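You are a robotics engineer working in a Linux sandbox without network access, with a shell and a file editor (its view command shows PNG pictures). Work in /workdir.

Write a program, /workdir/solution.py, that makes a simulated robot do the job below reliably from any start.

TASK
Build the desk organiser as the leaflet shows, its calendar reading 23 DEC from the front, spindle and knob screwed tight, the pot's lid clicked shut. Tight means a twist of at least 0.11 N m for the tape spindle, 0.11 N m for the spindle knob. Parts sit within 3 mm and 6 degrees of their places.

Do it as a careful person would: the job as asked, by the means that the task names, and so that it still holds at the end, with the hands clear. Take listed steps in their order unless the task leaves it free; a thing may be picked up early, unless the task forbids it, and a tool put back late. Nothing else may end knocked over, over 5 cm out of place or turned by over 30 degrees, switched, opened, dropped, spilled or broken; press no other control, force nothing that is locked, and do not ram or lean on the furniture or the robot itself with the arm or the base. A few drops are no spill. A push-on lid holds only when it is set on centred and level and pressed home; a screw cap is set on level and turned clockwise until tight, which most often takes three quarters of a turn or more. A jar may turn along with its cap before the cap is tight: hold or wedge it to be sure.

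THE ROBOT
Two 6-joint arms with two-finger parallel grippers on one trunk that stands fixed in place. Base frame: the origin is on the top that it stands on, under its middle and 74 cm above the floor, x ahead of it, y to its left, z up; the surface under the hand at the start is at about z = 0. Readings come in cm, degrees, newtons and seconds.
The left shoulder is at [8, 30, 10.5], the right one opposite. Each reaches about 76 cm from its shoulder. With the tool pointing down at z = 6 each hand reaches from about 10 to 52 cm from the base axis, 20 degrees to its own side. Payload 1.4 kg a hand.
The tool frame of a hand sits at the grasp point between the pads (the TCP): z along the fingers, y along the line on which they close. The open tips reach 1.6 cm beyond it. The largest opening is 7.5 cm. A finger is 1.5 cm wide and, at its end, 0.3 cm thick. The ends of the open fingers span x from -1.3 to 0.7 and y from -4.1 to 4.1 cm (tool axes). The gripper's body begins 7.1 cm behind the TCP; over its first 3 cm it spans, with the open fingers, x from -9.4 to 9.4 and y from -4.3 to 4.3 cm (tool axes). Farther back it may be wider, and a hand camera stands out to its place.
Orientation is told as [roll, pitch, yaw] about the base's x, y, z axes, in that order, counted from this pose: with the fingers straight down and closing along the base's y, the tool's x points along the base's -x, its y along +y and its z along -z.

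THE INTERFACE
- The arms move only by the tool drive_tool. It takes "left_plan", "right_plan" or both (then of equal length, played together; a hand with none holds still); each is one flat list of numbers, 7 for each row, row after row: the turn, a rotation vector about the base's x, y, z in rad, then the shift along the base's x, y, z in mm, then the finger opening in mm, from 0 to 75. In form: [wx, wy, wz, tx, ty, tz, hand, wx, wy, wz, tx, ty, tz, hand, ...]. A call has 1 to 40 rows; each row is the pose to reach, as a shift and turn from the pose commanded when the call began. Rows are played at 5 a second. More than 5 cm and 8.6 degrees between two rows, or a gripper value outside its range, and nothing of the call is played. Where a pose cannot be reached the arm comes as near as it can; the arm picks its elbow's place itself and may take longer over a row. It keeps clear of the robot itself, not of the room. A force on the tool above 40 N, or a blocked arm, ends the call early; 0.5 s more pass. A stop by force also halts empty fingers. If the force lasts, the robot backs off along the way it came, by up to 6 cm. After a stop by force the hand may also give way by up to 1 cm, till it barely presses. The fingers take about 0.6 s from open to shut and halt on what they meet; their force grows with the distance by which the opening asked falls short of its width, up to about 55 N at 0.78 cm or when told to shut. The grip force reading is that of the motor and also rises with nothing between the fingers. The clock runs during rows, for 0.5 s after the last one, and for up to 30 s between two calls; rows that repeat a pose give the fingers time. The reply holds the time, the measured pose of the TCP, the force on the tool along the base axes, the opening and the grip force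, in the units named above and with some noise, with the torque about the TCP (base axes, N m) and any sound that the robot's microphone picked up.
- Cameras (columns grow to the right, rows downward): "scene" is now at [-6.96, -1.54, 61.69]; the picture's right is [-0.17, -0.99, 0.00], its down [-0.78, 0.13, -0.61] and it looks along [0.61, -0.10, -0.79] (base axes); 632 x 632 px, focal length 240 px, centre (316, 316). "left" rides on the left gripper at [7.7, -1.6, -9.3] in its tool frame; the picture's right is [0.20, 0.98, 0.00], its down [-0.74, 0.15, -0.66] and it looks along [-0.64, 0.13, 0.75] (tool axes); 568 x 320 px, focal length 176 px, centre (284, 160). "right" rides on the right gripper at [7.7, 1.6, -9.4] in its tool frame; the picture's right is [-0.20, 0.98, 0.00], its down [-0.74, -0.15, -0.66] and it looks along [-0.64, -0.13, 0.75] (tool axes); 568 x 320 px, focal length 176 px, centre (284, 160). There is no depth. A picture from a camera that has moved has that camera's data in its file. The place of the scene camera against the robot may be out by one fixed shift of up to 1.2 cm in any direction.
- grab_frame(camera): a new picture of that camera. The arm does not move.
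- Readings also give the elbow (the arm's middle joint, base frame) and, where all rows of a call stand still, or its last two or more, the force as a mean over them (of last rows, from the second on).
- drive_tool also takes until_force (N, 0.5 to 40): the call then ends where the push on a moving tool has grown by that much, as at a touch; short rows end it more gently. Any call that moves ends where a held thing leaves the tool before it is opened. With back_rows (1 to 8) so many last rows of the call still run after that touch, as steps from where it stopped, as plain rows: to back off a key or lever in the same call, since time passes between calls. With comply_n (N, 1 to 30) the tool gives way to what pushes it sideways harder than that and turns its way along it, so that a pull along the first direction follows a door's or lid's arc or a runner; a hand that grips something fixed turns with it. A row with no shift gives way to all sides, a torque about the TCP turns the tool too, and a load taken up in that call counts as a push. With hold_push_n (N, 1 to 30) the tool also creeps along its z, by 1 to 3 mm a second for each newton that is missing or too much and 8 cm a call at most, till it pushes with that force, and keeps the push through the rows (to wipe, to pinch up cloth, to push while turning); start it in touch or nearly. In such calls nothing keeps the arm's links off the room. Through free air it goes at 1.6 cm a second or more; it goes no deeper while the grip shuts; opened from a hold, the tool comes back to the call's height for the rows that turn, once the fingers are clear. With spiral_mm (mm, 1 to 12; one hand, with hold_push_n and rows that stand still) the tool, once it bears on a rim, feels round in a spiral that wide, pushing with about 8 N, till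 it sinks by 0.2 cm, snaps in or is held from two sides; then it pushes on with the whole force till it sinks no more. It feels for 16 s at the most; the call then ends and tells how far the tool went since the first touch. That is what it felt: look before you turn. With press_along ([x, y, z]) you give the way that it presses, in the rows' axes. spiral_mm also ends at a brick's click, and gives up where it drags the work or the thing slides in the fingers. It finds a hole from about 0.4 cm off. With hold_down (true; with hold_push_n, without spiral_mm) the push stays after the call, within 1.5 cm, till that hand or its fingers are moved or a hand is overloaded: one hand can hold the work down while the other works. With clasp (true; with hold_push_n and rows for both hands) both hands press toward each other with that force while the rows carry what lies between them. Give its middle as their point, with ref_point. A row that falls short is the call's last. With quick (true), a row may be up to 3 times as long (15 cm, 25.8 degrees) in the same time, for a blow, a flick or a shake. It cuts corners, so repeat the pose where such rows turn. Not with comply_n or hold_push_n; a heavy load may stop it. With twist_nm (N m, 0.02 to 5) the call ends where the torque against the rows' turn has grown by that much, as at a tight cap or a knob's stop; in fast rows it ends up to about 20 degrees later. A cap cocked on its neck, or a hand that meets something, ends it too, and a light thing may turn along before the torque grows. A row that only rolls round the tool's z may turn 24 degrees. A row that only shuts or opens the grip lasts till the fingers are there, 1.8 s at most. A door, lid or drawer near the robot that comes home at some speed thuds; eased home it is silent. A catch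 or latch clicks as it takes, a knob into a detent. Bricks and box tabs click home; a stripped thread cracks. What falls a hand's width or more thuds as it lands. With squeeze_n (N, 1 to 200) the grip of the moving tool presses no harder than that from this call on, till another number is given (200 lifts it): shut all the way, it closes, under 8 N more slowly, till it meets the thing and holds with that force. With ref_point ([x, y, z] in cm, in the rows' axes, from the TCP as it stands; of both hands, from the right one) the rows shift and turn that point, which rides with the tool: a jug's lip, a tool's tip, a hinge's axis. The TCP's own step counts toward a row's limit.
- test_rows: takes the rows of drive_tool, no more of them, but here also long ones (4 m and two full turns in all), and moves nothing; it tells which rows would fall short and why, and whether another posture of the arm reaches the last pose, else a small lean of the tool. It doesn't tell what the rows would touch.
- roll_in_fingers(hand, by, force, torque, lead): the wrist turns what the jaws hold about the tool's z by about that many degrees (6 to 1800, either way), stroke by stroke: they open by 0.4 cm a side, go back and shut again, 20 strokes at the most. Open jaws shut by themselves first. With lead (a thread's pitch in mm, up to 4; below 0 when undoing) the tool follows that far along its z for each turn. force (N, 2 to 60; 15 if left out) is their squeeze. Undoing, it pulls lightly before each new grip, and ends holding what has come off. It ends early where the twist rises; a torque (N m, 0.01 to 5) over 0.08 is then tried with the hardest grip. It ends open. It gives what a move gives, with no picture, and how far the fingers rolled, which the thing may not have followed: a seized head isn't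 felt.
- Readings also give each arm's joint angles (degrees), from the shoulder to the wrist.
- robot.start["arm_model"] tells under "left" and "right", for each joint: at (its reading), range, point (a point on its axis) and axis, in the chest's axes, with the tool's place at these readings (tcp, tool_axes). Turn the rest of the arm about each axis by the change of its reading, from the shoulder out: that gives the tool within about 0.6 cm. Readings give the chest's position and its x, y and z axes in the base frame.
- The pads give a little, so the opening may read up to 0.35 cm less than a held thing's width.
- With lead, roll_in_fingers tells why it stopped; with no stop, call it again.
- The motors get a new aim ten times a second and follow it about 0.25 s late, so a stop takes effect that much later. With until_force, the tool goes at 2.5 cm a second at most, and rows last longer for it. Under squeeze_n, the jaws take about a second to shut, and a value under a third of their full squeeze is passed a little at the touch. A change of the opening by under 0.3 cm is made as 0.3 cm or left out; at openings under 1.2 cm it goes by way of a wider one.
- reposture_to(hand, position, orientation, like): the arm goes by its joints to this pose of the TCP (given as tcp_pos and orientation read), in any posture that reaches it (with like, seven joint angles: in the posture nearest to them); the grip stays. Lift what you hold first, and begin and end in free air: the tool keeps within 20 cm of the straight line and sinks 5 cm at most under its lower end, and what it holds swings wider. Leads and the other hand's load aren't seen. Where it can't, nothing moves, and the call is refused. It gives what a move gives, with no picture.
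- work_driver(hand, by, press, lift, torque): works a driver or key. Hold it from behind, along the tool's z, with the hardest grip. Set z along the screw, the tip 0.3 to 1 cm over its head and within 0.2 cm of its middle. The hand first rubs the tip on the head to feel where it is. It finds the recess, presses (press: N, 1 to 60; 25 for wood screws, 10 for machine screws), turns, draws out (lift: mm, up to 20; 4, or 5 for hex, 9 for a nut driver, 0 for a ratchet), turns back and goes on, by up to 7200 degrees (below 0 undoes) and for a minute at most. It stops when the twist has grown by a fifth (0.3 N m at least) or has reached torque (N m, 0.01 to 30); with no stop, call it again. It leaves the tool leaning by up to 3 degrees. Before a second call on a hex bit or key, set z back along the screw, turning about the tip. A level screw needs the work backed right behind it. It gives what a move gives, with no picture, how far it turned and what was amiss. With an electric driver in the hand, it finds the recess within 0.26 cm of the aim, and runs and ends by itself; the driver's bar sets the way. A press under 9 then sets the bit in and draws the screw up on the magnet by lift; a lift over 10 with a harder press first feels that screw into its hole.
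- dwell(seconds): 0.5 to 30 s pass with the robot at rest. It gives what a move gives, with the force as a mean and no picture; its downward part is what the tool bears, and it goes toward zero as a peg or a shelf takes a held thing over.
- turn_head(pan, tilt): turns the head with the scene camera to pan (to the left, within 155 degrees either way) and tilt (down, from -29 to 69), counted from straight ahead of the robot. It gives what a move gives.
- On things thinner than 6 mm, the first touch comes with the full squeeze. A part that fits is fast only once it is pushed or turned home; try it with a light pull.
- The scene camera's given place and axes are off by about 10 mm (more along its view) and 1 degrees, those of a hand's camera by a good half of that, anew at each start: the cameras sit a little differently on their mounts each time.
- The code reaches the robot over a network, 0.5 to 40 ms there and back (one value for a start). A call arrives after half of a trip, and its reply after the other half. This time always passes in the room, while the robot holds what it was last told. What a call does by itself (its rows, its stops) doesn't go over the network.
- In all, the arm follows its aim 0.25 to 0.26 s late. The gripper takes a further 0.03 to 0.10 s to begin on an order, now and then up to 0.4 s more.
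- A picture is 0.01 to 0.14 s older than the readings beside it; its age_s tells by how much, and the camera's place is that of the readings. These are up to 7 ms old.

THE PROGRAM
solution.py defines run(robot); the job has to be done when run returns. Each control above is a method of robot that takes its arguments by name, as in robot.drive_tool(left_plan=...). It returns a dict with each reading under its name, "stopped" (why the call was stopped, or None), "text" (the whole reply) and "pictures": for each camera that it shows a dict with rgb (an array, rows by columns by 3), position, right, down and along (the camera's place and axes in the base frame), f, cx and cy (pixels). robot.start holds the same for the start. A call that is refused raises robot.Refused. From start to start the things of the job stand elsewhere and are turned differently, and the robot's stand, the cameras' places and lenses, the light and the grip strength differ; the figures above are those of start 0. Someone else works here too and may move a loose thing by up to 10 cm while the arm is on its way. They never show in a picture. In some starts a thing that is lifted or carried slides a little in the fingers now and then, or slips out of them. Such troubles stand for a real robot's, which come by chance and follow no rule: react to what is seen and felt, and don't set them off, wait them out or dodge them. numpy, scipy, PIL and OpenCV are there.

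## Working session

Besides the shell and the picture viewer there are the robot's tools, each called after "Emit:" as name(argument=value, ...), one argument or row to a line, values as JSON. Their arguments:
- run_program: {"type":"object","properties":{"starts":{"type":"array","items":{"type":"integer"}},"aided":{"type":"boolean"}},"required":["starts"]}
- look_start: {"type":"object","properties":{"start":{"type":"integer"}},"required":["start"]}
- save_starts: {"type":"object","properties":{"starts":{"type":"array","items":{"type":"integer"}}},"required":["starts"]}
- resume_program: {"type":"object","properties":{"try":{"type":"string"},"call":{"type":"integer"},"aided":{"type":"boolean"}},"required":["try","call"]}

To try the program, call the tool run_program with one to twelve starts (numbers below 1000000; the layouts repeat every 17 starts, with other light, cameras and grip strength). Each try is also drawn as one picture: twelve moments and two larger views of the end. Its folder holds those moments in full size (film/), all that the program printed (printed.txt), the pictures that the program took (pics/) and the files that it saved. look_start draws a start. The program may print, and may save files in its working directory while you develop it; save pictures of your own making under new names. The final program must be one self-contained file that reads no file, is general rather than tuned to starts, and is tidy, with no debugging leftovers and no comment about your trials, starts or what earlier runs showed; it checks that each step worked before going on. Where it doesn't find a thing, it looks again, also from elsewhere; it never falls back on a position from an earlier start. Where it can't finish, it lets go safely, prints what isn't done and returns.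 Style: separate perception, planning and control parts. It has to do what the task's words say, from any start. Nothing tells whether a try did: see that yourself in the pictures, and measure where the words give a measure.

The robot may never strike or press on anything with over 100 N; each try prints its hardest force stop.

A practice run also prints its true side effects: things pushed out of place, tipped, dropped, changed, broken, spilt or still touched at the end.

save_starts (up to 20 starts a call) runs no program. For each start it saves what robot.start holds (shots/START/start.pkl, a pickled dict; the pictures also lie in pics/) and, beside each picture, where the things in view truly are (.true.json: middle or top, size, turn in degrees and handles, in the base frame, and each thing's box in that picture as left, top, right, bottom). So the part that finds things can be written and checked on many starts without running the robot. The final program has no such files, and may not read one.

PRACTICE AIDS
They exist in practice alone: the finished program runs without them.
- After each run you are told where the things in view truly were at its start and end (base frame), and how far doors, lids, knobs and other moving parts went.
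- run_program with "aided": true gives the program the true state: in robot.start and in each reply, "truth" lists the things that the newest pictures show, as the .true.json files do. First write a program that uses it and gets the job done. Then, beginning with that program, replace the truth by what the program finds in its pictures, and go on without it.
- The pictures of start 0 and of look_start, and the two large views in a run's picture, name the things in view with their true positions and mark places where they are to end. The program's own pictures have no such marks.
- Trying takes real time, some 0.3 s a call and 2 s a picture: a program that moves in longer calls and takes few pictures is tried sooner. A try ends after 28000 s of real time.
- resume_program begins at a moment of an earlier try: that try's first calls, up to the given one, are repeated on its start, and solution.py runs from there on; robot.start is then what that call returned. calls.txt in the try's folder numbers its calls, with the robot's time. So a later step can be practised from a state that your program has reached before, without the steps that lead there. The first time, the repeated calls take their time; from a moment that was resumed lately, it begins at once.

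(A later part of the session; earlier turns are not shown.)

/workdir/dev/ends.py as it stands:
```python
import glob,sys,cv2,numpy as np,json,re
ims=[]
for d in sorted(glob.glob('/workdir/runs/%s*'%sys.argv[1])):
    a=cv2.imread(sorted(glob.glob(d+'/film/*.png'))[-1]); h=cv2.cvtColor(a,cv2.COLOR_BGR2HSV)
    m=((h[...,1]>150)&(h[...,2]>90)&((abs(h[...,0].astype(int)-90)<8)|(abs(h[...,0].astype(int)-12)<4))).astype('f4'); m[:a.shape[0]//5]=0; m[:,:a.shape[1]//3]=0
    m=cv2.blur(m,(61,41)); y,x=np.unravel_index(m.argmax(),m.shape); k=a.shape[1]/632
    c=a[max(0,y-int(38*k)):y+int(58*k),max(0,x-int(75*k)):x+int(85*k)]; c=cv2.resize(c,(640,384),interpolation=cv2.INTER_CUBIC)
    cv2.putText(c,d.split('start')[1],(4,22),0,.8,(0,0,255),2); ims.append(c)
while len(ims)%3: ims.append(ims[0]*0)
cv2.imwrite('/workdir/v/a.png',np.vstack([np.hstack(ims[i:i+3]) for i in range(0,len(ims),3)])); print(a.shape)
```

Emit:
run_program(
  starts=[252,253,254,255,256,300,305,311,316,326,331,337],
)

```text
start 252: the program ran to its end; ended at 1071 s after 468 calls; force stops 0; side effects: none; picture: runs/038_start252/film.png
truly, at the start (base frame, cm): organiser base middle [30.5, -17.4, 1.5], turned -90.0 degrees; letter divider middle [34.3, 32.0, 2.9], turned -90.0 degrees; letter divider middle [23.1, 32.0, 3.7], turned -90.0 degrees; letter divider middle [39.9, 32.0, 4.4], turned -90.0 degrees; letter divider middle [28.7, 32.0, 5.2], turned -90.0 degrees; pencil cup middle [39.3, -48.5, 5.3], turned 90.0 degrees; pencil cup middle [40.3, -63.1, 4.2], turned 158.0 degrees; pencil cup middle [42.4, -36.8, 3.8], turned -95.0 degrees; date cube middle [16.0, 15.1, 1.8], turned 35.0 degrees; date cube middle [31.0, 19.0, 3.4], turned 0.0 degrees; month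 bar middle [23.5, 19.0, 3.1], turned -90.0 degrees; clip pot middle [31.5, -39.2, 2.4], turned 90.0 degrees; tape roll middle [22.6, -66.3, 0.8], turned -32.0 degrees; tape roll middle [24.3, -38.8, 1.6], turned -53.0 degrees; tape roll middle [20.7, -50.1, 1.6], turned 61.0 degrees; clip pot lid middle [31.5, -45.4, 2.1], turned 90.0 degrees
truly, at the end (base frame, cm): organiser base middle [29.7, -18.1, 1.5], turned -93.0 degrees; letter divider middle [25.4, -7.3, 3.3], turned -93.0 degrees; letter divider middle [28.6, -7.4, 4.1], turned -93.0 degrees; letter divider middle [31.8, -7.6, 4.8], turned -93.0 degrees; letter divider middle [35.0, -7.9, 5.6], turned -93.0 degrees; pencil cup middle [33.6, -16.8, 5.9], turned -54.0 degrees; pencil cup middle [33.2, -23.0, 5.2], turned -56.0 degrees; pencil cup middle [32.9, -29.2, 4.4], turned 81.0 degrees; date cube middle [28.1, -15.2, 3.3], turned -92.0 degrees; date cube middle [27.9, -19.2, 3.3], turned -93.0 degrees; month bar middle [24.3, -17.0, 2.2], turned -93.0 degrees; clip pot middle [25.7, -24.5, 3.0], turned 87.0 degrees; tape roll middle [25.4, -30.4, 2.8], turned 72.0 degrees; tape roll middle [25.3, -30.5, 4.3], turned -56.0 degrees; tape roll middle [25.4, -30.4, 5.8], turned 128.0 degrees; clip pot lid middle [25.7, -24.5, 5.3], turned -133.0 degrees
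The organiser is built.

start 253: the program ran to its end; ended at 1081 s after 475 calls; force stops 0; side effects: none; picture: runs/038_start253/film.png
truly, at the start (base frame, cm): organiser base middle [28.6, -15.9, 1.5], turned -90.0 degrees; letter divider middle [34.3, 31.9, 2.9], turned -92.0 degrees; letter divider middle [23.1, 32.3, 3.7], turned -92.0 degrees; letter divider middle [39.9, 31.7, 4.4], turned -92.0 degrees; letter divider middle [28.7, 32.1, 5.2], turned -92.0 degrees; pencil cup middle [42.8, -43.6, 5.3], turned -114.0 degrees; pencil cup middle [42.4, -65.9, 3.8], turned -9.0 degrees; pencil cup middle [23.5, -64.3, 3.0], turned -92.0 degrees; date cube middle [38.3, 21.7, 3.4], turned -2.0 degrees; date cube middle [30.6, 19.0, 3.4], turned -2.0 degrees; month bar middle [23.1, 19.3, 3.1], turned -92.0 degrees; clip pot middle [31.2, -38.3, 2.4], turned 94.0 degrees; tape roll middle [23.3, -54.4, 1.6], turned -154.0 degrees; tape roll middle [21.2, -37.9, 1.6], turned 68.0 degrees; tape roll middle [20.3, -46.2, 1.6], turned -158.0 degrees; clip pot lid middle [31.6, -44.5, 2.1], turned 94.0 degrees
truly, at the end (base frame, cm): organiser base middle [28.5, -16.4, 1.5], turned -91.0 degrees; letter divider middle [23.8, -5.9, 3.3], turned -91.0 degrees; letter divider middle [27.1, -5.9, 4.1], turned -91.0 degrees; letter divider middle [30.3, -6.0, 4.8], turned -91.0 degrees; letter divider middle [33.4, -6.0, 5.6], turned -91.0 degrees; pencil cup middle [32.3, -15.0, 5.9], turned -35.0 degrees; pencil cup middle [32.2, -21.1, 5.2], turned -126.0 degrees; pencil cup middle [32.1, -27.4, 4.4], turned 164.0 degrees; date cube middle [26.8, -13.6, 3.3], turned -91.0 degrees; date cube middle [26.7, -17.7, 3.3], turned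 -91.0 degrees; month bar middle [23.0, -15.6, 2.2], turned -91.0 degrees; clip pot middle [24.8, -23.0, 3.0], turned -166.0 degrees; tape roll middle [24.6, -28.9, 2.8], turned -65.0 degrees; tape roll middle [24.6, -29.0, 4.3], turned 116.0 degrees; tape roll middle [24.6, -28.9, 5.8], turned -110.0 degrees; clip pot lid middle [24.8, -23.0, 5.3], turned 174.0 degrees
Setback with the pot: something has moved.
Setback with the orange cup: the orange cup has slid in the fingers.
The organiser is built.

start 254: the program ran to its end; ended at 1058 s after 466 calls; force stops 0; side effects: none; picture: runs/038_start254/film.png
truly, at the start (base frame, cm): organiser base middle [30.8, -15.4, 1.5], turned -94.0 degrees; letter divider middle [34.3, 32.0, 2.9], turned -90.0 degrees; letter divider middle [23.1, 32.0, 3.7], turned -90.0 degrees; letter divider middle [39.9, 32.0, 4.4], turned -90.0 degrees; letter divider middle [28.7, 32.0, 5.2], turned -90.0 degrees; pencil cup middle [40.7, -57.7, 5.3], turned -130.0 degrees; pencil cup middle [29.8, -66.0, 3.8], turned 105.0 degrees; pencil cup middle [45.4, -48.1, 3.4], turned 32.0 degrees; date cube middle [37.7, 24.1, 3.4], turned 6.0 degrees; date cube middle [31.0, 19.0, 3.4], turned 0.0 degrees; month bar middle [23.5, 19.0, 3.1], turned -90.0 degrees; clip pot middle [30.8, -38.7, 2.4], turned 92.0 degrees; tape roll middle [23.7, -56.3, 1.6], turned 92.0 degrees; tape roll middle [23.0, -40.4, 1.6], turned 92.0 degrees; tape roll middle [20.3, -47.3, 1.6], turned -122.0 degrees; clip pot lid middle [31.0, -44.9, 2.1], turned 92.0 degrees
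truly, at the end (base frame, cm): organiser base middle [30.2, -16.3, 1.5], turned -97.0 degrees; letter divider middle [26.6, -5.3, 3.3], turned -97.0 degrees; letter divider middle [29.8, -5.6, 4.1], turned -97.0 degrees; letter divider middle [33.0, -6.0, 4.8], turned -97.0 degrees; letter divider middle [36.2, -6.3, 5.6], turned -97.0 degrees; pencil cup middle [34.2, -15.2, 5.9], turned -48.0 degrees; pencil cup middle [33.5, -21.4, 5.2], turned -22.0 degrees; pencil cup middle [32.7, -27.5, 4.4], turned 115.0 degrees; date cube middle [28.8, -13.2, 3.3], turned -97.0 degrees; date cube middle [28.3, -17.2, 3.3], turned -96.0 degrees; month bar middle [24.9, -14.9, 2.2], turned -97.0 degrees; clip pot middle [25.8, -22.4, 3.0], turned -94.0 degrees; tape roll middle [25.2, -28.3, 2.8], turned 176.0 degrees; tape roll middle [25.2, -28.3, 4.3], turned 117.0 degrees; tape roll middle [25.2, -28.3, 5.8], turned -28.0 degrees; clip pot lid middle [25.8, -22.4, 5.3], turned 177.0 degrees
Setback with the pink roll: something has moved.
The organiser is built.

start 255: the program ran to its end; ended at 1085 s after 463 calls; force stops 0; side effects: none; picture: runs/038_start255/film.png
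truly, at the start (base frame, cm): organiser base middle [28.4, -18.3, 1.5], turned -89.0 degrees; letter divider middle [34.8, 32.1, 2.9], turned -94.0 degrees; letter divider middle [23.7, 33.0, 3.7], turned -94.0 degrees; letter divider middle [40.4, 31.7, 4.4], turned -94.0 degrees; letter divider middle [29.2, 32.5, 5.2], turned -94.0 degrees; pencil cup middle [39.3, -48.5, 5.3], turned 90.0 degrees; pencil cup middle [42.1, -60.5, 4.6], turned 132.0 degrees; pencil cup middle [39.3, -40.5, 3.8], turned 90.0 degrees; date cube middle [40.3, -12.2, 1.8], turned -155.0 degrees; date cube middle [30.5, 19.4, 3.4], turned -4.0 degrees; month bar middle [23.1, 20.0, 3.1], turned -94.0 degrees; clip pot middle [31.5, -39.2, 2.4], turned 90.0 degrees; tape roll middle [20.5, -54.0, 1.6], turned -178.0 degrees; tape roll middle [21.1, -43.1, 1.6], turned 99.0 degrees; tape roll middle [29.9, -65.0, 0.8], turned -1.0 degrees; clip pot lid middle [31.5, -45.4, 2.1], turned 90.0 degrees
truly, at the end (base frame, cm): organiser base middle [28.0, -18.6, 1.5], turned -91.0 degrees; letter divider middle [23.4, -8.0, 3.3], turned -91.0 degrees; letter divider middle [26.6, -8.0, 4.1], turned -91.0 degrees; letter divider middle [29.8, -8.1, 4.8], turned -91.0 degrees; letter divider middle [33.0, -8.1, 5.6], turned -91.0 degrees; pencil cup middle [31.9, -17.1, 5.9], turned -52.0 degrees; pencil cup middle [31.7, -23.3, 5.2], turned -29.0 degrees; pencil cup middle [31.6, -29.5, 4.4], turned -51.0 degrees; date cube middle [26.3, -15.8, 3.3], turned -91.0 degrees; date cube middle [26.2, -19.7, 3.3], turned -91.0 degrees; month bar middle [22.6, -17.7, 2.2], turned -91.0 degrees; clip pot middle [24.3, -25.1, 3.0], turned -70.0 degrees; tape roll middle [24.1, -31.1, 2.8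], turned -149.0 degrees; tape roll middle [24.2, -31.1, 4.3], turned 88.0 degrees; tape roll middle [24.1, -31.1, 5.8], turned 169.0 degrees; clip pot lid middle [24.3, -25.1, 5.3], turned -133.0 degrees
Setback with the teal cube: the teal cube has slid in the fingers.
Setback with the orange cube: something has moved.
The organiser is built.

start 256: the program ran to its end; ended at 1129 s after 497 calls; force stops 0; side effects: none; picture: runs/038_start256/film.png
truly, at the start (base frame, cm): organiser base middle [27.5, -17.0, 1.5], turned -90.0 degrees; letter divider middle [34.3, 32.0, 2.9], turned -90.0 degrees; letter divider middle [23.1, 32.0, 3.7], turned -90.0 degrees; letter divider middle [39.9, 32.0, 4.4], turned -90.0 degrees; letter divider middle [28.7, 32.0, 5.2], turned -90.0 degrees; pencil cup middle [49.7, -57.4, 2.4], turned 86.0 degrees; pencil cup middle [21.2, -59.7, 4.6], turned 95.0 degrees; pencil cup middle [39.3, -34.9, 3.6], turned -65.0 degrees; date cube middle [43.1, 8.7, 1.8], turned 159.0 degrees; date cube middle [31.0, 19.0, 3.4], turned 0.0 degrees; month bar middle [23.5, 19.0, 3.1], turned -90.0 degrees; clip pot middle [31.5, -39.2, 2.4], turned 90.0 degrees; tape roll middle [43.4, -64.8, 0.8], turned 67.0 degrees; tape roll middle [23.7, -40.5, 1.6], turned 90.0 degrees; tape roll middle [40.1, -48.4, 1.6], turned 90.0 degrees; clip pot lid middle [31.5, -45.4, 2.1], turned 90.0 degrees
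truly, at the end (base frame, cm): organiser base middle [27.0, -17.7, 1.5], turned -93.0 degrees; letter divider middle [22.7, -7.0, 3.3], turned -93.0 degrees; letter divider middle [25.9, -7.1, 4.1], turned -93.0 degrees; letter divider middle [29.1, -7.3, 4.8], turned -93.0 degrees; letter divider middle [32.3, -7.5, 5.6], turned -93.0 degrees; pencil cup middle [30.9, -16.4, 5.9], turned 63.0 degrees; pencil cup middle [30.6, -22.5, 5.2], turned -28.0 degrees; pencil cup middle [30.3, -28.7, 4.4], turned -70.0 degrees; date cube middle [25.4, -14.8, 3.3], turned -93.0 degrees; date cube middle [25.1, -18.8, 3.3], turned -93.0 degrees; month bar middle [21.6, -16.6, 2.2], turned -93.0 degrees; clip pot middle [23.1, -24.1, 3.0], turned -124.0 degrees; tape roll middle [22.7, -30.2, 2.8], turned 143.0 degrees; tape roll middle [22.9, -30.1, 4.3], turned 107.0 degrees; tape roll middle [22.9, -30.1, 5.8], turned 16.0 degrees; clip pot lid middle [23.1, -24.1, 5.3], turned 168.0 degrees
Setback with the yellow cup: the yellow cup was not made out.
The organiser is built.

start 300: the program ran to its end; ended at 1045 s after 463 calls; force stops 0; side effects: none; picture: runs/038_start300/film.png
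truly, at the start (base frame, cm): organiser base middle [29.3, -17.6, 1.5], turned -95.0 degrees; letter divider middle [34.3, 32.9, 2.9], turned -90.0 degrees; letter divider middle [23.1, 32.8, 3.7], turned -90.0 degrees; letter divider middle [39.9, 32.9, 4.4], turned -90.0 degrees; letter divider middle [28.7, 32.9, 5.2], turned -90.0 degrees; pencil cup middle [31.9, -65.6, 4.5], turned -12.0 degrees; pencil cup middle [40.7, -66.1, 3.8], turned 72.0 degrees; pencil cup middle [39.3, -40.5, 3.8], turned 90.0 degrees; date cube middle [16.9, 15.5, 1.8], turned 8.0 degrees; date cube middle [31.1, 19.9, 3.4], turned 0.0 degrees; month bar middle [23.6, 19.8, 3.1], turned -90.0 degrees; clip pot middle [31.5, -39.2, 2.4], turned 90.0 degrees; tape roll middle [24.1, -61.9, 1.3], turned 136.0 degrees; tape roll middle [38.7, -47.3, 1.6], turned -64.0 degrees; tape roll middle [23.7, -48.5, 1.6], turned 90.0 degrees; clip pot lid middle [31.5, -45.4, 2.1], turned 90.0 degrees
truly, at the end (base frame, cm): organiser base middle [28.2, -18.5, 1.5], turned -98.0 degrees; letter divider middle [24.9, -7.4, 3.3], turned -98.0 degrees; letter divider middle [28.1, -7.8, 4.1], turned -98.0 degrees; letter divider middle [31.2, -8.3, 4.8], turned -98.0 degrees; letter divider middle [34.4, -8.7, 5.6], turned -98.0 degrees; pencil cup middle [32.2, -17.4, 5.9], turned 61.0 degrees; pencil cup middle [31.4, -23.7, 5.2], turned -175.0 degrees; pencil cup middle [30.6, -29.7, 4.4], turned -77.0 degrees; date cube middle [26.9, -15.4, 3.3], turned -98.0 degrees; date cube middle [26.3, -19.4, 3.3], turned -97.0 degrees; month bar middle [23.0, -16.9, 2.2], turned -98.0 degrees; clip pot middle [23.9, -24.5, 3.0], turned -76.0 degrees; tape roll middle [23.0, -30.4, 2.8], turned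 -162.0 degrees; tape roll middle [22.9, -30.5, 4.3], turned 39.0 degrees; tape roll middle [23.0, -30.4, 5.8], turned 144.0 degrees; clip pot lid middle [23.9, -24.5, 5.3], turned 163.0 degrees
The organiser is built.

start 305: the program ran to its end; ended at 1050 s after 462 calls; force stops 0; side effects: none; picture: runs/038_start305/film.png
truly, at the start (base frame, cm): organiser base middle [30.8, -15.4, 1.5], turned -94.0 degrees; letter divider middle [34.3, 32.0, 2.9], turned -90.0 degrees; letter divider middle [23.1, 32.0, 3.7], turned -90.0 degrees; letter divider middle [39.9, 32.0, 4.4], turned -90.0 degrees; letter divider middle [28.7, 32.0, 5.2], turned -90.0 degrees; pencil cup middle [40.7, -57.7, 5.3], turned -130.0 degrees; pencil cup middle [29.8, -66.0, 3.8], turned 105.0 degrees; pencil cup middle [45.4, -48.1, 3.4], turned 32.0 degrees; date cube middle [37.7, 24.1, 3.4], turned 6.0 degrees; date cube middle [31.0, 19.0, 3.4], turned 0.0 degrees; month bar middle [23.5, 19.0, 3.1], turned -90.0 degrees; clip pot middle [30.8, -38.7, 2.4], turned 92.0 degrees; tape roll middle [23.7, -56.3, 1.6], turned 92.0 degrees; tape roll middle [23.0, -40.4, 1.6], turned 92.0 degrees; tape roll middle [20.3, -47.3, 1.6], turned -122.0 degrees; clip pot lid middle [31.0, -44.9, 2.1], turned 92.0 degrees
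truly, at the end (base frame, cm): organiser base middle [30.5, -15.9, 1.5], turned -95.0 degrees; letter divider middle [26.6, -5.1, 3.3], turned -95.0 degrees; letter divider middle [29.8, -5.3, 4.1], turned -95.0 degrees; letter divider middle [33.0, -5.5, 4.8], turned -94.0 degrees; letter divider middle [36.2, -5.8, 5.6], turned -95.0 degrees; pencil cup middle [34.4, -14.7, 5.9], turned 85.0 degrees; pencil cup middle [34.0, -20.9, 5.2], turned -21.0 degrees; pencil cup middle [33.4, -27.1, 4.4], turned 105.0 degrees; date cube middle [29.0, -12.9, 3.3], turned -95.0 degrees; date cube middle [28.7, -17.0, 3.3], turned -94.0 degrees; month bar middle [25.2, -14.7, 2.2], turned -95.0 degrees; clip pot middle [26.5, -22.2, 3.0], turned 109.0 degrees; tape roll middle [26.0, -28.1, 2.8], turned 97.0 degrees; tape roll middle [26.0, -28.1, 4.3], turned 176.0 degrees; tape roll middle [25.9, -28.2, 5.8], turned -17.0 degrees; clip pot lid middle [26.5, -22.2, 5.3], turned 158.0 degrees
The organiser is built.

start 311: the program ran to its end; ended at 1096 s after 457 calls; force stops 0; side effects: none; picture: runs/038_start311/film.png
truly, at the start (base frame, cm): organiser base middle [31.0, -16.0, 1.5], turned -83.0 degrees; letter divider middle [32.7, 32.7, 2.9], turned -88.0 degrees; letter divider middle [21.5, 32.4, 3.7], turned -88.0 degrees; letter divider middle [38.3, 32.9, 4.4], turned -88.0 degrees; letter divider middle [27.1, 32.6, 5.2], turned -88.0 degrees; pencil cup middle [21.2, -55.0, 5.3], turned -9.0 degrees; pencil cup middle [39.4, -52.0, 4.6], turned 158.0 degrees; pencil cup middle [37.6, -38.8, 3.8], turned 108.0 degrees; date cube middle [36.6, 25.1, 3.4], turned 96.0 degrees; date cube middle [29.8, 19.6, 3.4], turned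 2.0 degrees; month bar middle [22.3, 19.4, 3.1], turned -88.0 degrees; clip pot middle [28.3, -38.9, 2.4], turned 90.0 degrees; tape roll middle [20.4, -65.8, 0.8], turned -42.0 degrees; tape roll middle [20.1, -48.3, 1.6], turned 178.0 degrees; tape roll middle [38.9, -65.1, 0.8], turned 131.0 degrees; clip pot lid middle [28.3, -45.1, 2.1], turned 90.0 degrees
truly, at the end (base frame, cm): organiser base middle [31.1, -16.5, 1.5], turned -83.0 degrees; letter divider middle [25.0, -6.6, 3.3], turned -83.0 degrees; letter divider middle [28.2, -6.2, 4.1], turned -83.0 degrees; letter divider middle [31.3, -5.9, 4.8], turned -83.0 degrees; letter divider middle [34.5, -5.5, 5.6], turned -83.0 degrees; pencil cup middle [34.7, -14.5, 5.9], turned -73.0 degrees; pencil cup middle [35.5, -20.6, 5.2], turned 2.0 degrees; pencil cup middle [36.2, -26.8, 4.4], turned -59.0 degrees; date cube middle [29.0, -13.9, 3.3], turned -83.0 degrees; date cube middle [29.4, -17.8, 3.3], turned -83.0 degrees; month bar middle [25.6, -16.3, 2.2], turned -83.0 degrees; clip pot middle [28.3, -23.5, 3.0], turned -74.0 degrees; tape roll middle [29.0, -29.4, 2.8], turned 156.0 degrees; tape roll middle [29.0, -29.4, 4.3], turned 175.0 degrees; tape roll middle [29.1, -29.4, 5.8], turned -35.0 degrees; clip pot lid middle [28.3, -23.5, 5.3], turned -153.0 degrees
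Setback with the orange divider: the orange divider has slid in the fingers.
The organiser is built.

start 316: the program ran to its end; ended at 1078 s after 456 calls; force stops 0; side effects: none; picture: runs/038_start316/film.png
truly, at the start (base frame, cm): organiser base middle [28.5, -18.0, 1.5], turned -90.0 degrees; letter divider middle [32.8, 32.0, 2.9], turned -91.0 degrees; letter divider middle [21.6, 32.2, 3.7], turned -91.0 degrees; letter divider middle [38.4, 31.9, 4.4], turned -91.0 degrees; letter divider middle [27.2, 32.1, 5.2], turned -91.0 degrees; pencil cup middle [39.6, -46.8, 5.3], turned -74.0 degrees; pencil cup middle [45.6, -57.8, 4.1], turned 78.0 degrees; pencil cup middle [44.1, -39.0, 3.6], turned 146.0 degrees; date cube middle [39.6, -9.2, 1.8], turned -112.0 degrees; date cube middle [29.2, 19.1, 3.4], turned -1.0 degrees; month bar middle [21.7, 19.2, 3.1], turned -91.0 degrees; clip pot middle [31.5, -39.2, 2.4], turned 90.0 degrees; tape roll middle [45.0, -65.6, 0.8], turned -147.0 degrees; tape roll middle [23.7, -40.5, 1.6], turned 90.0 degrees; tape roll middle [24.7, -57.8, 1.6], turned 17.0 degrees; clip pot lid middle [31.5, -45.4, 2.1], turned 90.0 degrees
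truly, at the end (base frame, cm): organiser base middle [27.7, -18.8, 1.5], turned -92.0 degrees; letter divider middle [23.3, -8.1, 3.3], turned -92.0 degrees; letter divider middle [26.5, -8.2, 4.1], turned -92.0 degrees; letter divider middle [29.7, -8.3, 4.8], turned -92.0 degrees; letter divider middle [32.9, -8.5, 5.6], turned -93.0 degrees; pencil cup middle [31.5, -17.5, 5.9], turned 144.0 degrees; pencil cup middle [31.3, -23.7, 5.2], turned 165.0 degrees; pencil cup middle [31.0, -29.9, 4.4], turned -105.0 degrees; date cube middle [26.0, -15.9, 3.3], turned -92.0 degrees; date cube middle [25.8, -19.9, 3.3], turned -92.0 degrees; month bar middle [22.3, -17.7, 2.2], turned -92.0 degrees; clip pot middle [23.8, -25.3, 3.0], turned -93.0 degrees; tape roll middle [23.6, -31.1, 2.8], turned -99.0 degrees; tape roll middle [23.5, -31.3, 4.3], turned 108.0 degrees; tape roll middle [23.6, -31.2, 5.8], turned 94.0 degrees; clip pot lid middle [23.8, -25.3, 5.3], turned -144.0 degrees
Setback with the spindle: something has moved.
The organiser is built.

start 326: the program ran to its end; ended at 1164 s after 518 calls; force stops 0; side effects: none; picture: runs/038_start326/film.png
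truly, at the start (base frame, cm): organiser base middle [30.3, -16.2, 1.5], turned -93.0 degrees; letter divider middle [34.3, 32.0, 2.9], turned -90.0 degrees; letter divider middle [23.1, 32.0, 3.7], turned -90.0 degrees; letter divider middle [39.9, 32.0, 4.4], turned -90.0 degrees; letter divider middle [28.7, 32.0, 5.2], turned -90.0 degrees; pencil cup middle [48.3, -54.4, 2.4], turned -91.0 degrees; pencil cup middle [27.2, -66.8, 3.8], turned -57.0 degrees; pencil cup middle [38.5, -40.8, 3.8], turned 87.0 degrees; date cube middle [46.6, 20.1, 1.8], turned 124.0 degrees; date cube middle [31.0, 19.0, 3.4], turned 0.0 degrees; month bar middle [23.5, 19.0, 3.1], turned -90.0 degrees; clip pot middle [30.8, -39.1, 2.4], turned 87.0 degrees; tape roll middle [22.0, -55.9, 1.6], turned 87.0 degrees; tape roll middle [21.0, -39.5, 1.6], turned -94.0 degrees; tape roll middle [42.2, -58.3, 1.3], turned -104.0 degrees; clip pot lid middle [30.4, -45.3, 2.1], turned 87.0 degrees
truly, at the end (base frame, cm): organiser base middle [29.7, -16.8, 1.5], turned -95.0 degrees; letter divider middle [25.9, -5.9, 3.3], turned -95.0 degrees; letter divider middle [29.1, -6.2, 4.1], turned -95.0 degrees; letter divider middle [32.3, -6.5, 4.8], turned -95.0 degrees; letter divider middle [35.5, -6.8, 5.6], turned -95.0 degrees; pencil cup middle [33.6, -15.6, 5.9], turned 180.0 degrees; pencil cup middle [33.1, -21.9, 5.2], turned -163.0 degrees; pencil cup middle [32.5, -28.1, 4.4], turned -58.0 degrees; date cube middle [28.2, -13.9, 3.3], turned -95.0 degrees; date cube middle [27.9, -17.9, 3.3], turned -95.0 degrees; month bar middle [24.4, -15.5, 2.2], turned -95.0 degrees; clip pot middle [25.5, -23.0, 3.0], turned -78.0 degrees; tape roll middle [25.0, -28.9, 2.8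], turned 101.0 degrees; tape roll middle [25.0, -28.9, 4.3], turned -59.0 degrees; tape roll middle [25.0, -28.9, 5.8], turned -85.0 degrees; clip pot lid middle [25.5, -23.0, 5.3], turned 129.0 degrees
Setback with the spindle: something has moved.
Setback with the blue roll: the hand did not get to its place.
Setback with the blue roll: the hand did not get to its place.
The organiser is built.

start 331: the program ran to its end; ended at 1061 s after 489 calls; force stops 0; side effects: none; picture: runs/038_start331/film.png
truly, at the start (base frame, cm): organiser base middle [28.5, -16.2, 1.5], turned -92.0 degrees; letter divider middle [32.5, 33.0, 2.9], turned -88.0 degrees; letter divider middle [21.3, 32.6, 3.7], turned -88.0 degrees; letter divider middle [38.1, 33.1, 4.4], turned -88.0 degrees; letter divider middle [26.9, 32.8, 5.2], turned -88.0 degrees; pencil cup middle [39.9, -65.5, 4.5], turned 77.0 degrees; pencil cup middle [44.8, -55.5, 4.2], turned -169.0 degrees; pencil cup middle [41.9, -42.6, 3.8], turned -155.0 degrees; date cube middle [40.6, 15.3, 3.4], turned 74.0 degrees; date cube middle [29.6, 19.9, 3.4], turned 2.0 degrees; month bar middle [22.1, 19.6, 3.1], turned -88.0 degrees; clip pot middle [31.5, -39.2, 2.4], turned 90.0 degrees; tape roll middle [22.6, -65.5, 0.8], turned 136.0 degrees; tape roll middle [25.2, -56.5, 1.6], turned 155.0 degrees; tape roll middle [21.3, -47.3, 1.6], turned 176.0 degrees; clip pot lid middle [31.5, -45.4, 2.1], turned 90.0 degrees
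truly, at the end (base frame, cm): organiser base middle [28.4, -16.9, 1.5], turned -93.0 degrees; letter divider middle [24.2, -6.2, 3.3], turned -93.0 degrees; letter divider middle [27.4, -6.3, 4.1], turned -93.0 degrees; letter divider middle [30.5, -6.5, 4.8], turned -93.0 degrees; letter divider middle [33.7, -6.7, 5.6], turned -93.0 degrees; pencil cup middle [32.2, -15.5, 5.9], turned -76.0 degrees; pencil cup middle [32.0, -21.8, 5.2], turned -92.0 degrees; pencil cup middle [31.6, -28.0, 4.4], turned -128.0 degrees; date cube middle [26.8, -14.0, 3.3], turned -93.0 degrees; date cube middle [26.5, -18.0, 3.3], turned -93.0 degrees; month bar middle [23.0, -15.8, 2.2], turned -93.0 degrees; clip pot middle [24.5, -23.2, 3.0], turned -124.0 degrees; tape roll middle [24.0, -29.2, 2.8], turned -157.0 degrees; tape roll middle [24.0, -29.3, 4.3], turned -128.0 degrees; tape roll middle [24.1, -29.3, 5.8], turned -106.0 degrees; clip pot lid middle [24.5, -23.2, 5.3], turned 137.0 degrees
The organiser is built.

start 337: the program ran to its end; ended at 1045 s after 458 calls; force stops 0; side effects: none; picture: runs/038_start337/film.png
truly, at the start (base frame, cm): organiser base middle [30.5, -17.4, 1.5], turned -90.0 degrees; letter divider middle [34.3, 32.0, 2.9], turned -90.0 degrees; letter divider middle [23.1, 32.0, 3.7], turned -90.0 degrees; letter divider middle [39.9, 32.0, 4.4], turned -90.0 degrees; letter divider middle [28.7, 32.0, 5.2], turned -90.0 degrees; pencil cup middle [39.3, -48.5, 5.3], turned 90.0 degrees; pencil cup middle [40.3, -63.1, 4.2], turned 158.0 degrees; pencil cup middle [42.4, -36.8, 3.8], turned -95.0 degrees; date cube middle [16.0, 15.1, 1.8], turned 35.0 degrees; date cube middle [31.0, 19.0, 3.4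], turned 0.0 degrees; month bar middle [23.5, 19.0, 3.1], turned -90.0 degrees; clip pot middle [31.5, -39.2, 2.4], turned 90.0 degrees; tape roll middle [22.6, -66.3, 0.8], turned -32.0 degrees; tape roll middle [24.3, -38.8, 1.6], turned -53.0 degrees; tape roll middle [20.7, -50.1, 1.6], turned 61.0 degrees; clip pot lid middle [31.5, -45.4, 2.1], turned 90.0 degrees
truly, at the end (base frame, cm): organiser base middle [30.3, -17.8, 1.5], turned -92.0 degrees; letter divider middle [25.9, -7.2, 3.3], turned -92.0 degrees; letter divider middle [29.0, -7.2, 4.1], turned -92.0 degrees; letter divider middle [32.3, -7.4, 4.8], turned -92.0 degrees; letter divider middle [35.4, -7.5, 5.6], turned -92.0 degrees; pencil cup middle [34.3, -16.4, 5.9], turned -52.0 degrees; pencil cup middle [34.0, -22.7, 5.2], turned -55.0 degrees; pencil cup middle [33.8, -28.8, 4.4], turned 82.0 degrees; date cube middle [28.7, -14.9, 3.3], turned -92.0 degrees; date cube middle [28.5, -18.9, 3.3], turned -92.0 degrees; month bar middle [24.9, -16.8, 2.2], turned -92.0 degrees; clip pot middle [26.6, -24.4, 3.0], turned 87.0 degrees; tape roll middle [26.3, -30.3, 2.8], turned 56.0 degrees; tape roll middle [26.4, -30.4, 4.3], turned -56.0 degrees; tape roll middle [26.3, -30.3, 5.8], turned 169.0 degrees; clip pot lid middle [26.6, -24.4, 5.3], turned -135.0 degrees
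The organiser is built.
```

```bash
cd /workdir && python3 dev/ends.py 038 && python3 dev/fronts2.py 038 && cmp solution.py runs/038_start326/solution.py && cmp solution.py runs/037_start240/solution.py && echo same; ls runs/038_start326/pics | head -130 | tr '\n' ' '
```

```text
(400, 640, 3)
same
000_left.json 000_left.png 000_right.json 000_right.png 000_scene.json 000_scene.png 003_left.json 003_left.png 007_right.json 007_right.png 008_scene.json 008_scene.png 011_left.json 011_left.png 015_right.json 015_right.png 017_right.json 017_right.png 020_right.json 020_right.png 022_right.json 022_right.png 026_left.json 026_left.png 030_right.json 030_right.png 033_right.json 033_right.png 041_right.json 041_right.png 043_right.json 043_right.png 045_right.json 045_right.png 049_right.json 049_right.png 055_right.json 055_right.png 061_right.json 061_right.png 066_right.json 066_right.png 071_right.json 071_right.png 076_right.json 076_right.png 081_right.json 081_right.png 086_right.json 086_right.png 091_right.json 091_right.png 096_right.json 096_right.png 100_right.json 100_right.png 103_right.json 103_right.png 109_right.json 109_right.png 111_right.json 111_right.png 118_right.json 118_right.png 120_right.json 120_right.png 123_right.json 123_right.png 128_right.json 128_right.png 130_right.json 130_right.png 134_right.json 134_right.png 136_right.json 136_right.png 140_right.json 140_right.png 150_right.json 150_right.png 159_right.json 159_right.png 165_right.json 165_right.png 167_right.json 167_right.png 171_right.json 171_right.png 173_right.json 173_right.png 175_right.json 175_right.png 183_right.json 183_right.png 185_right.json 185_right.png 188_right.json 188_right.png 191_right.json 191_right.png 196_right.json 196_right.png 201_right.json 201_right.png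 205_right.json 205_right.png 210_right.json 210_right.png 214_right.json 214_right.png 219_right.json 219_right.png 223_right.json 223_right.png 228_right.json 228_right.png 232_right.json 232_right.png 236_right.json 236_right.png 240_left.json 240_left.png 246_scene.json 246_scene.png 247_left.json 247_left.png 249_scene.json 249_scene.png 250_left.json 250_left.png 
```

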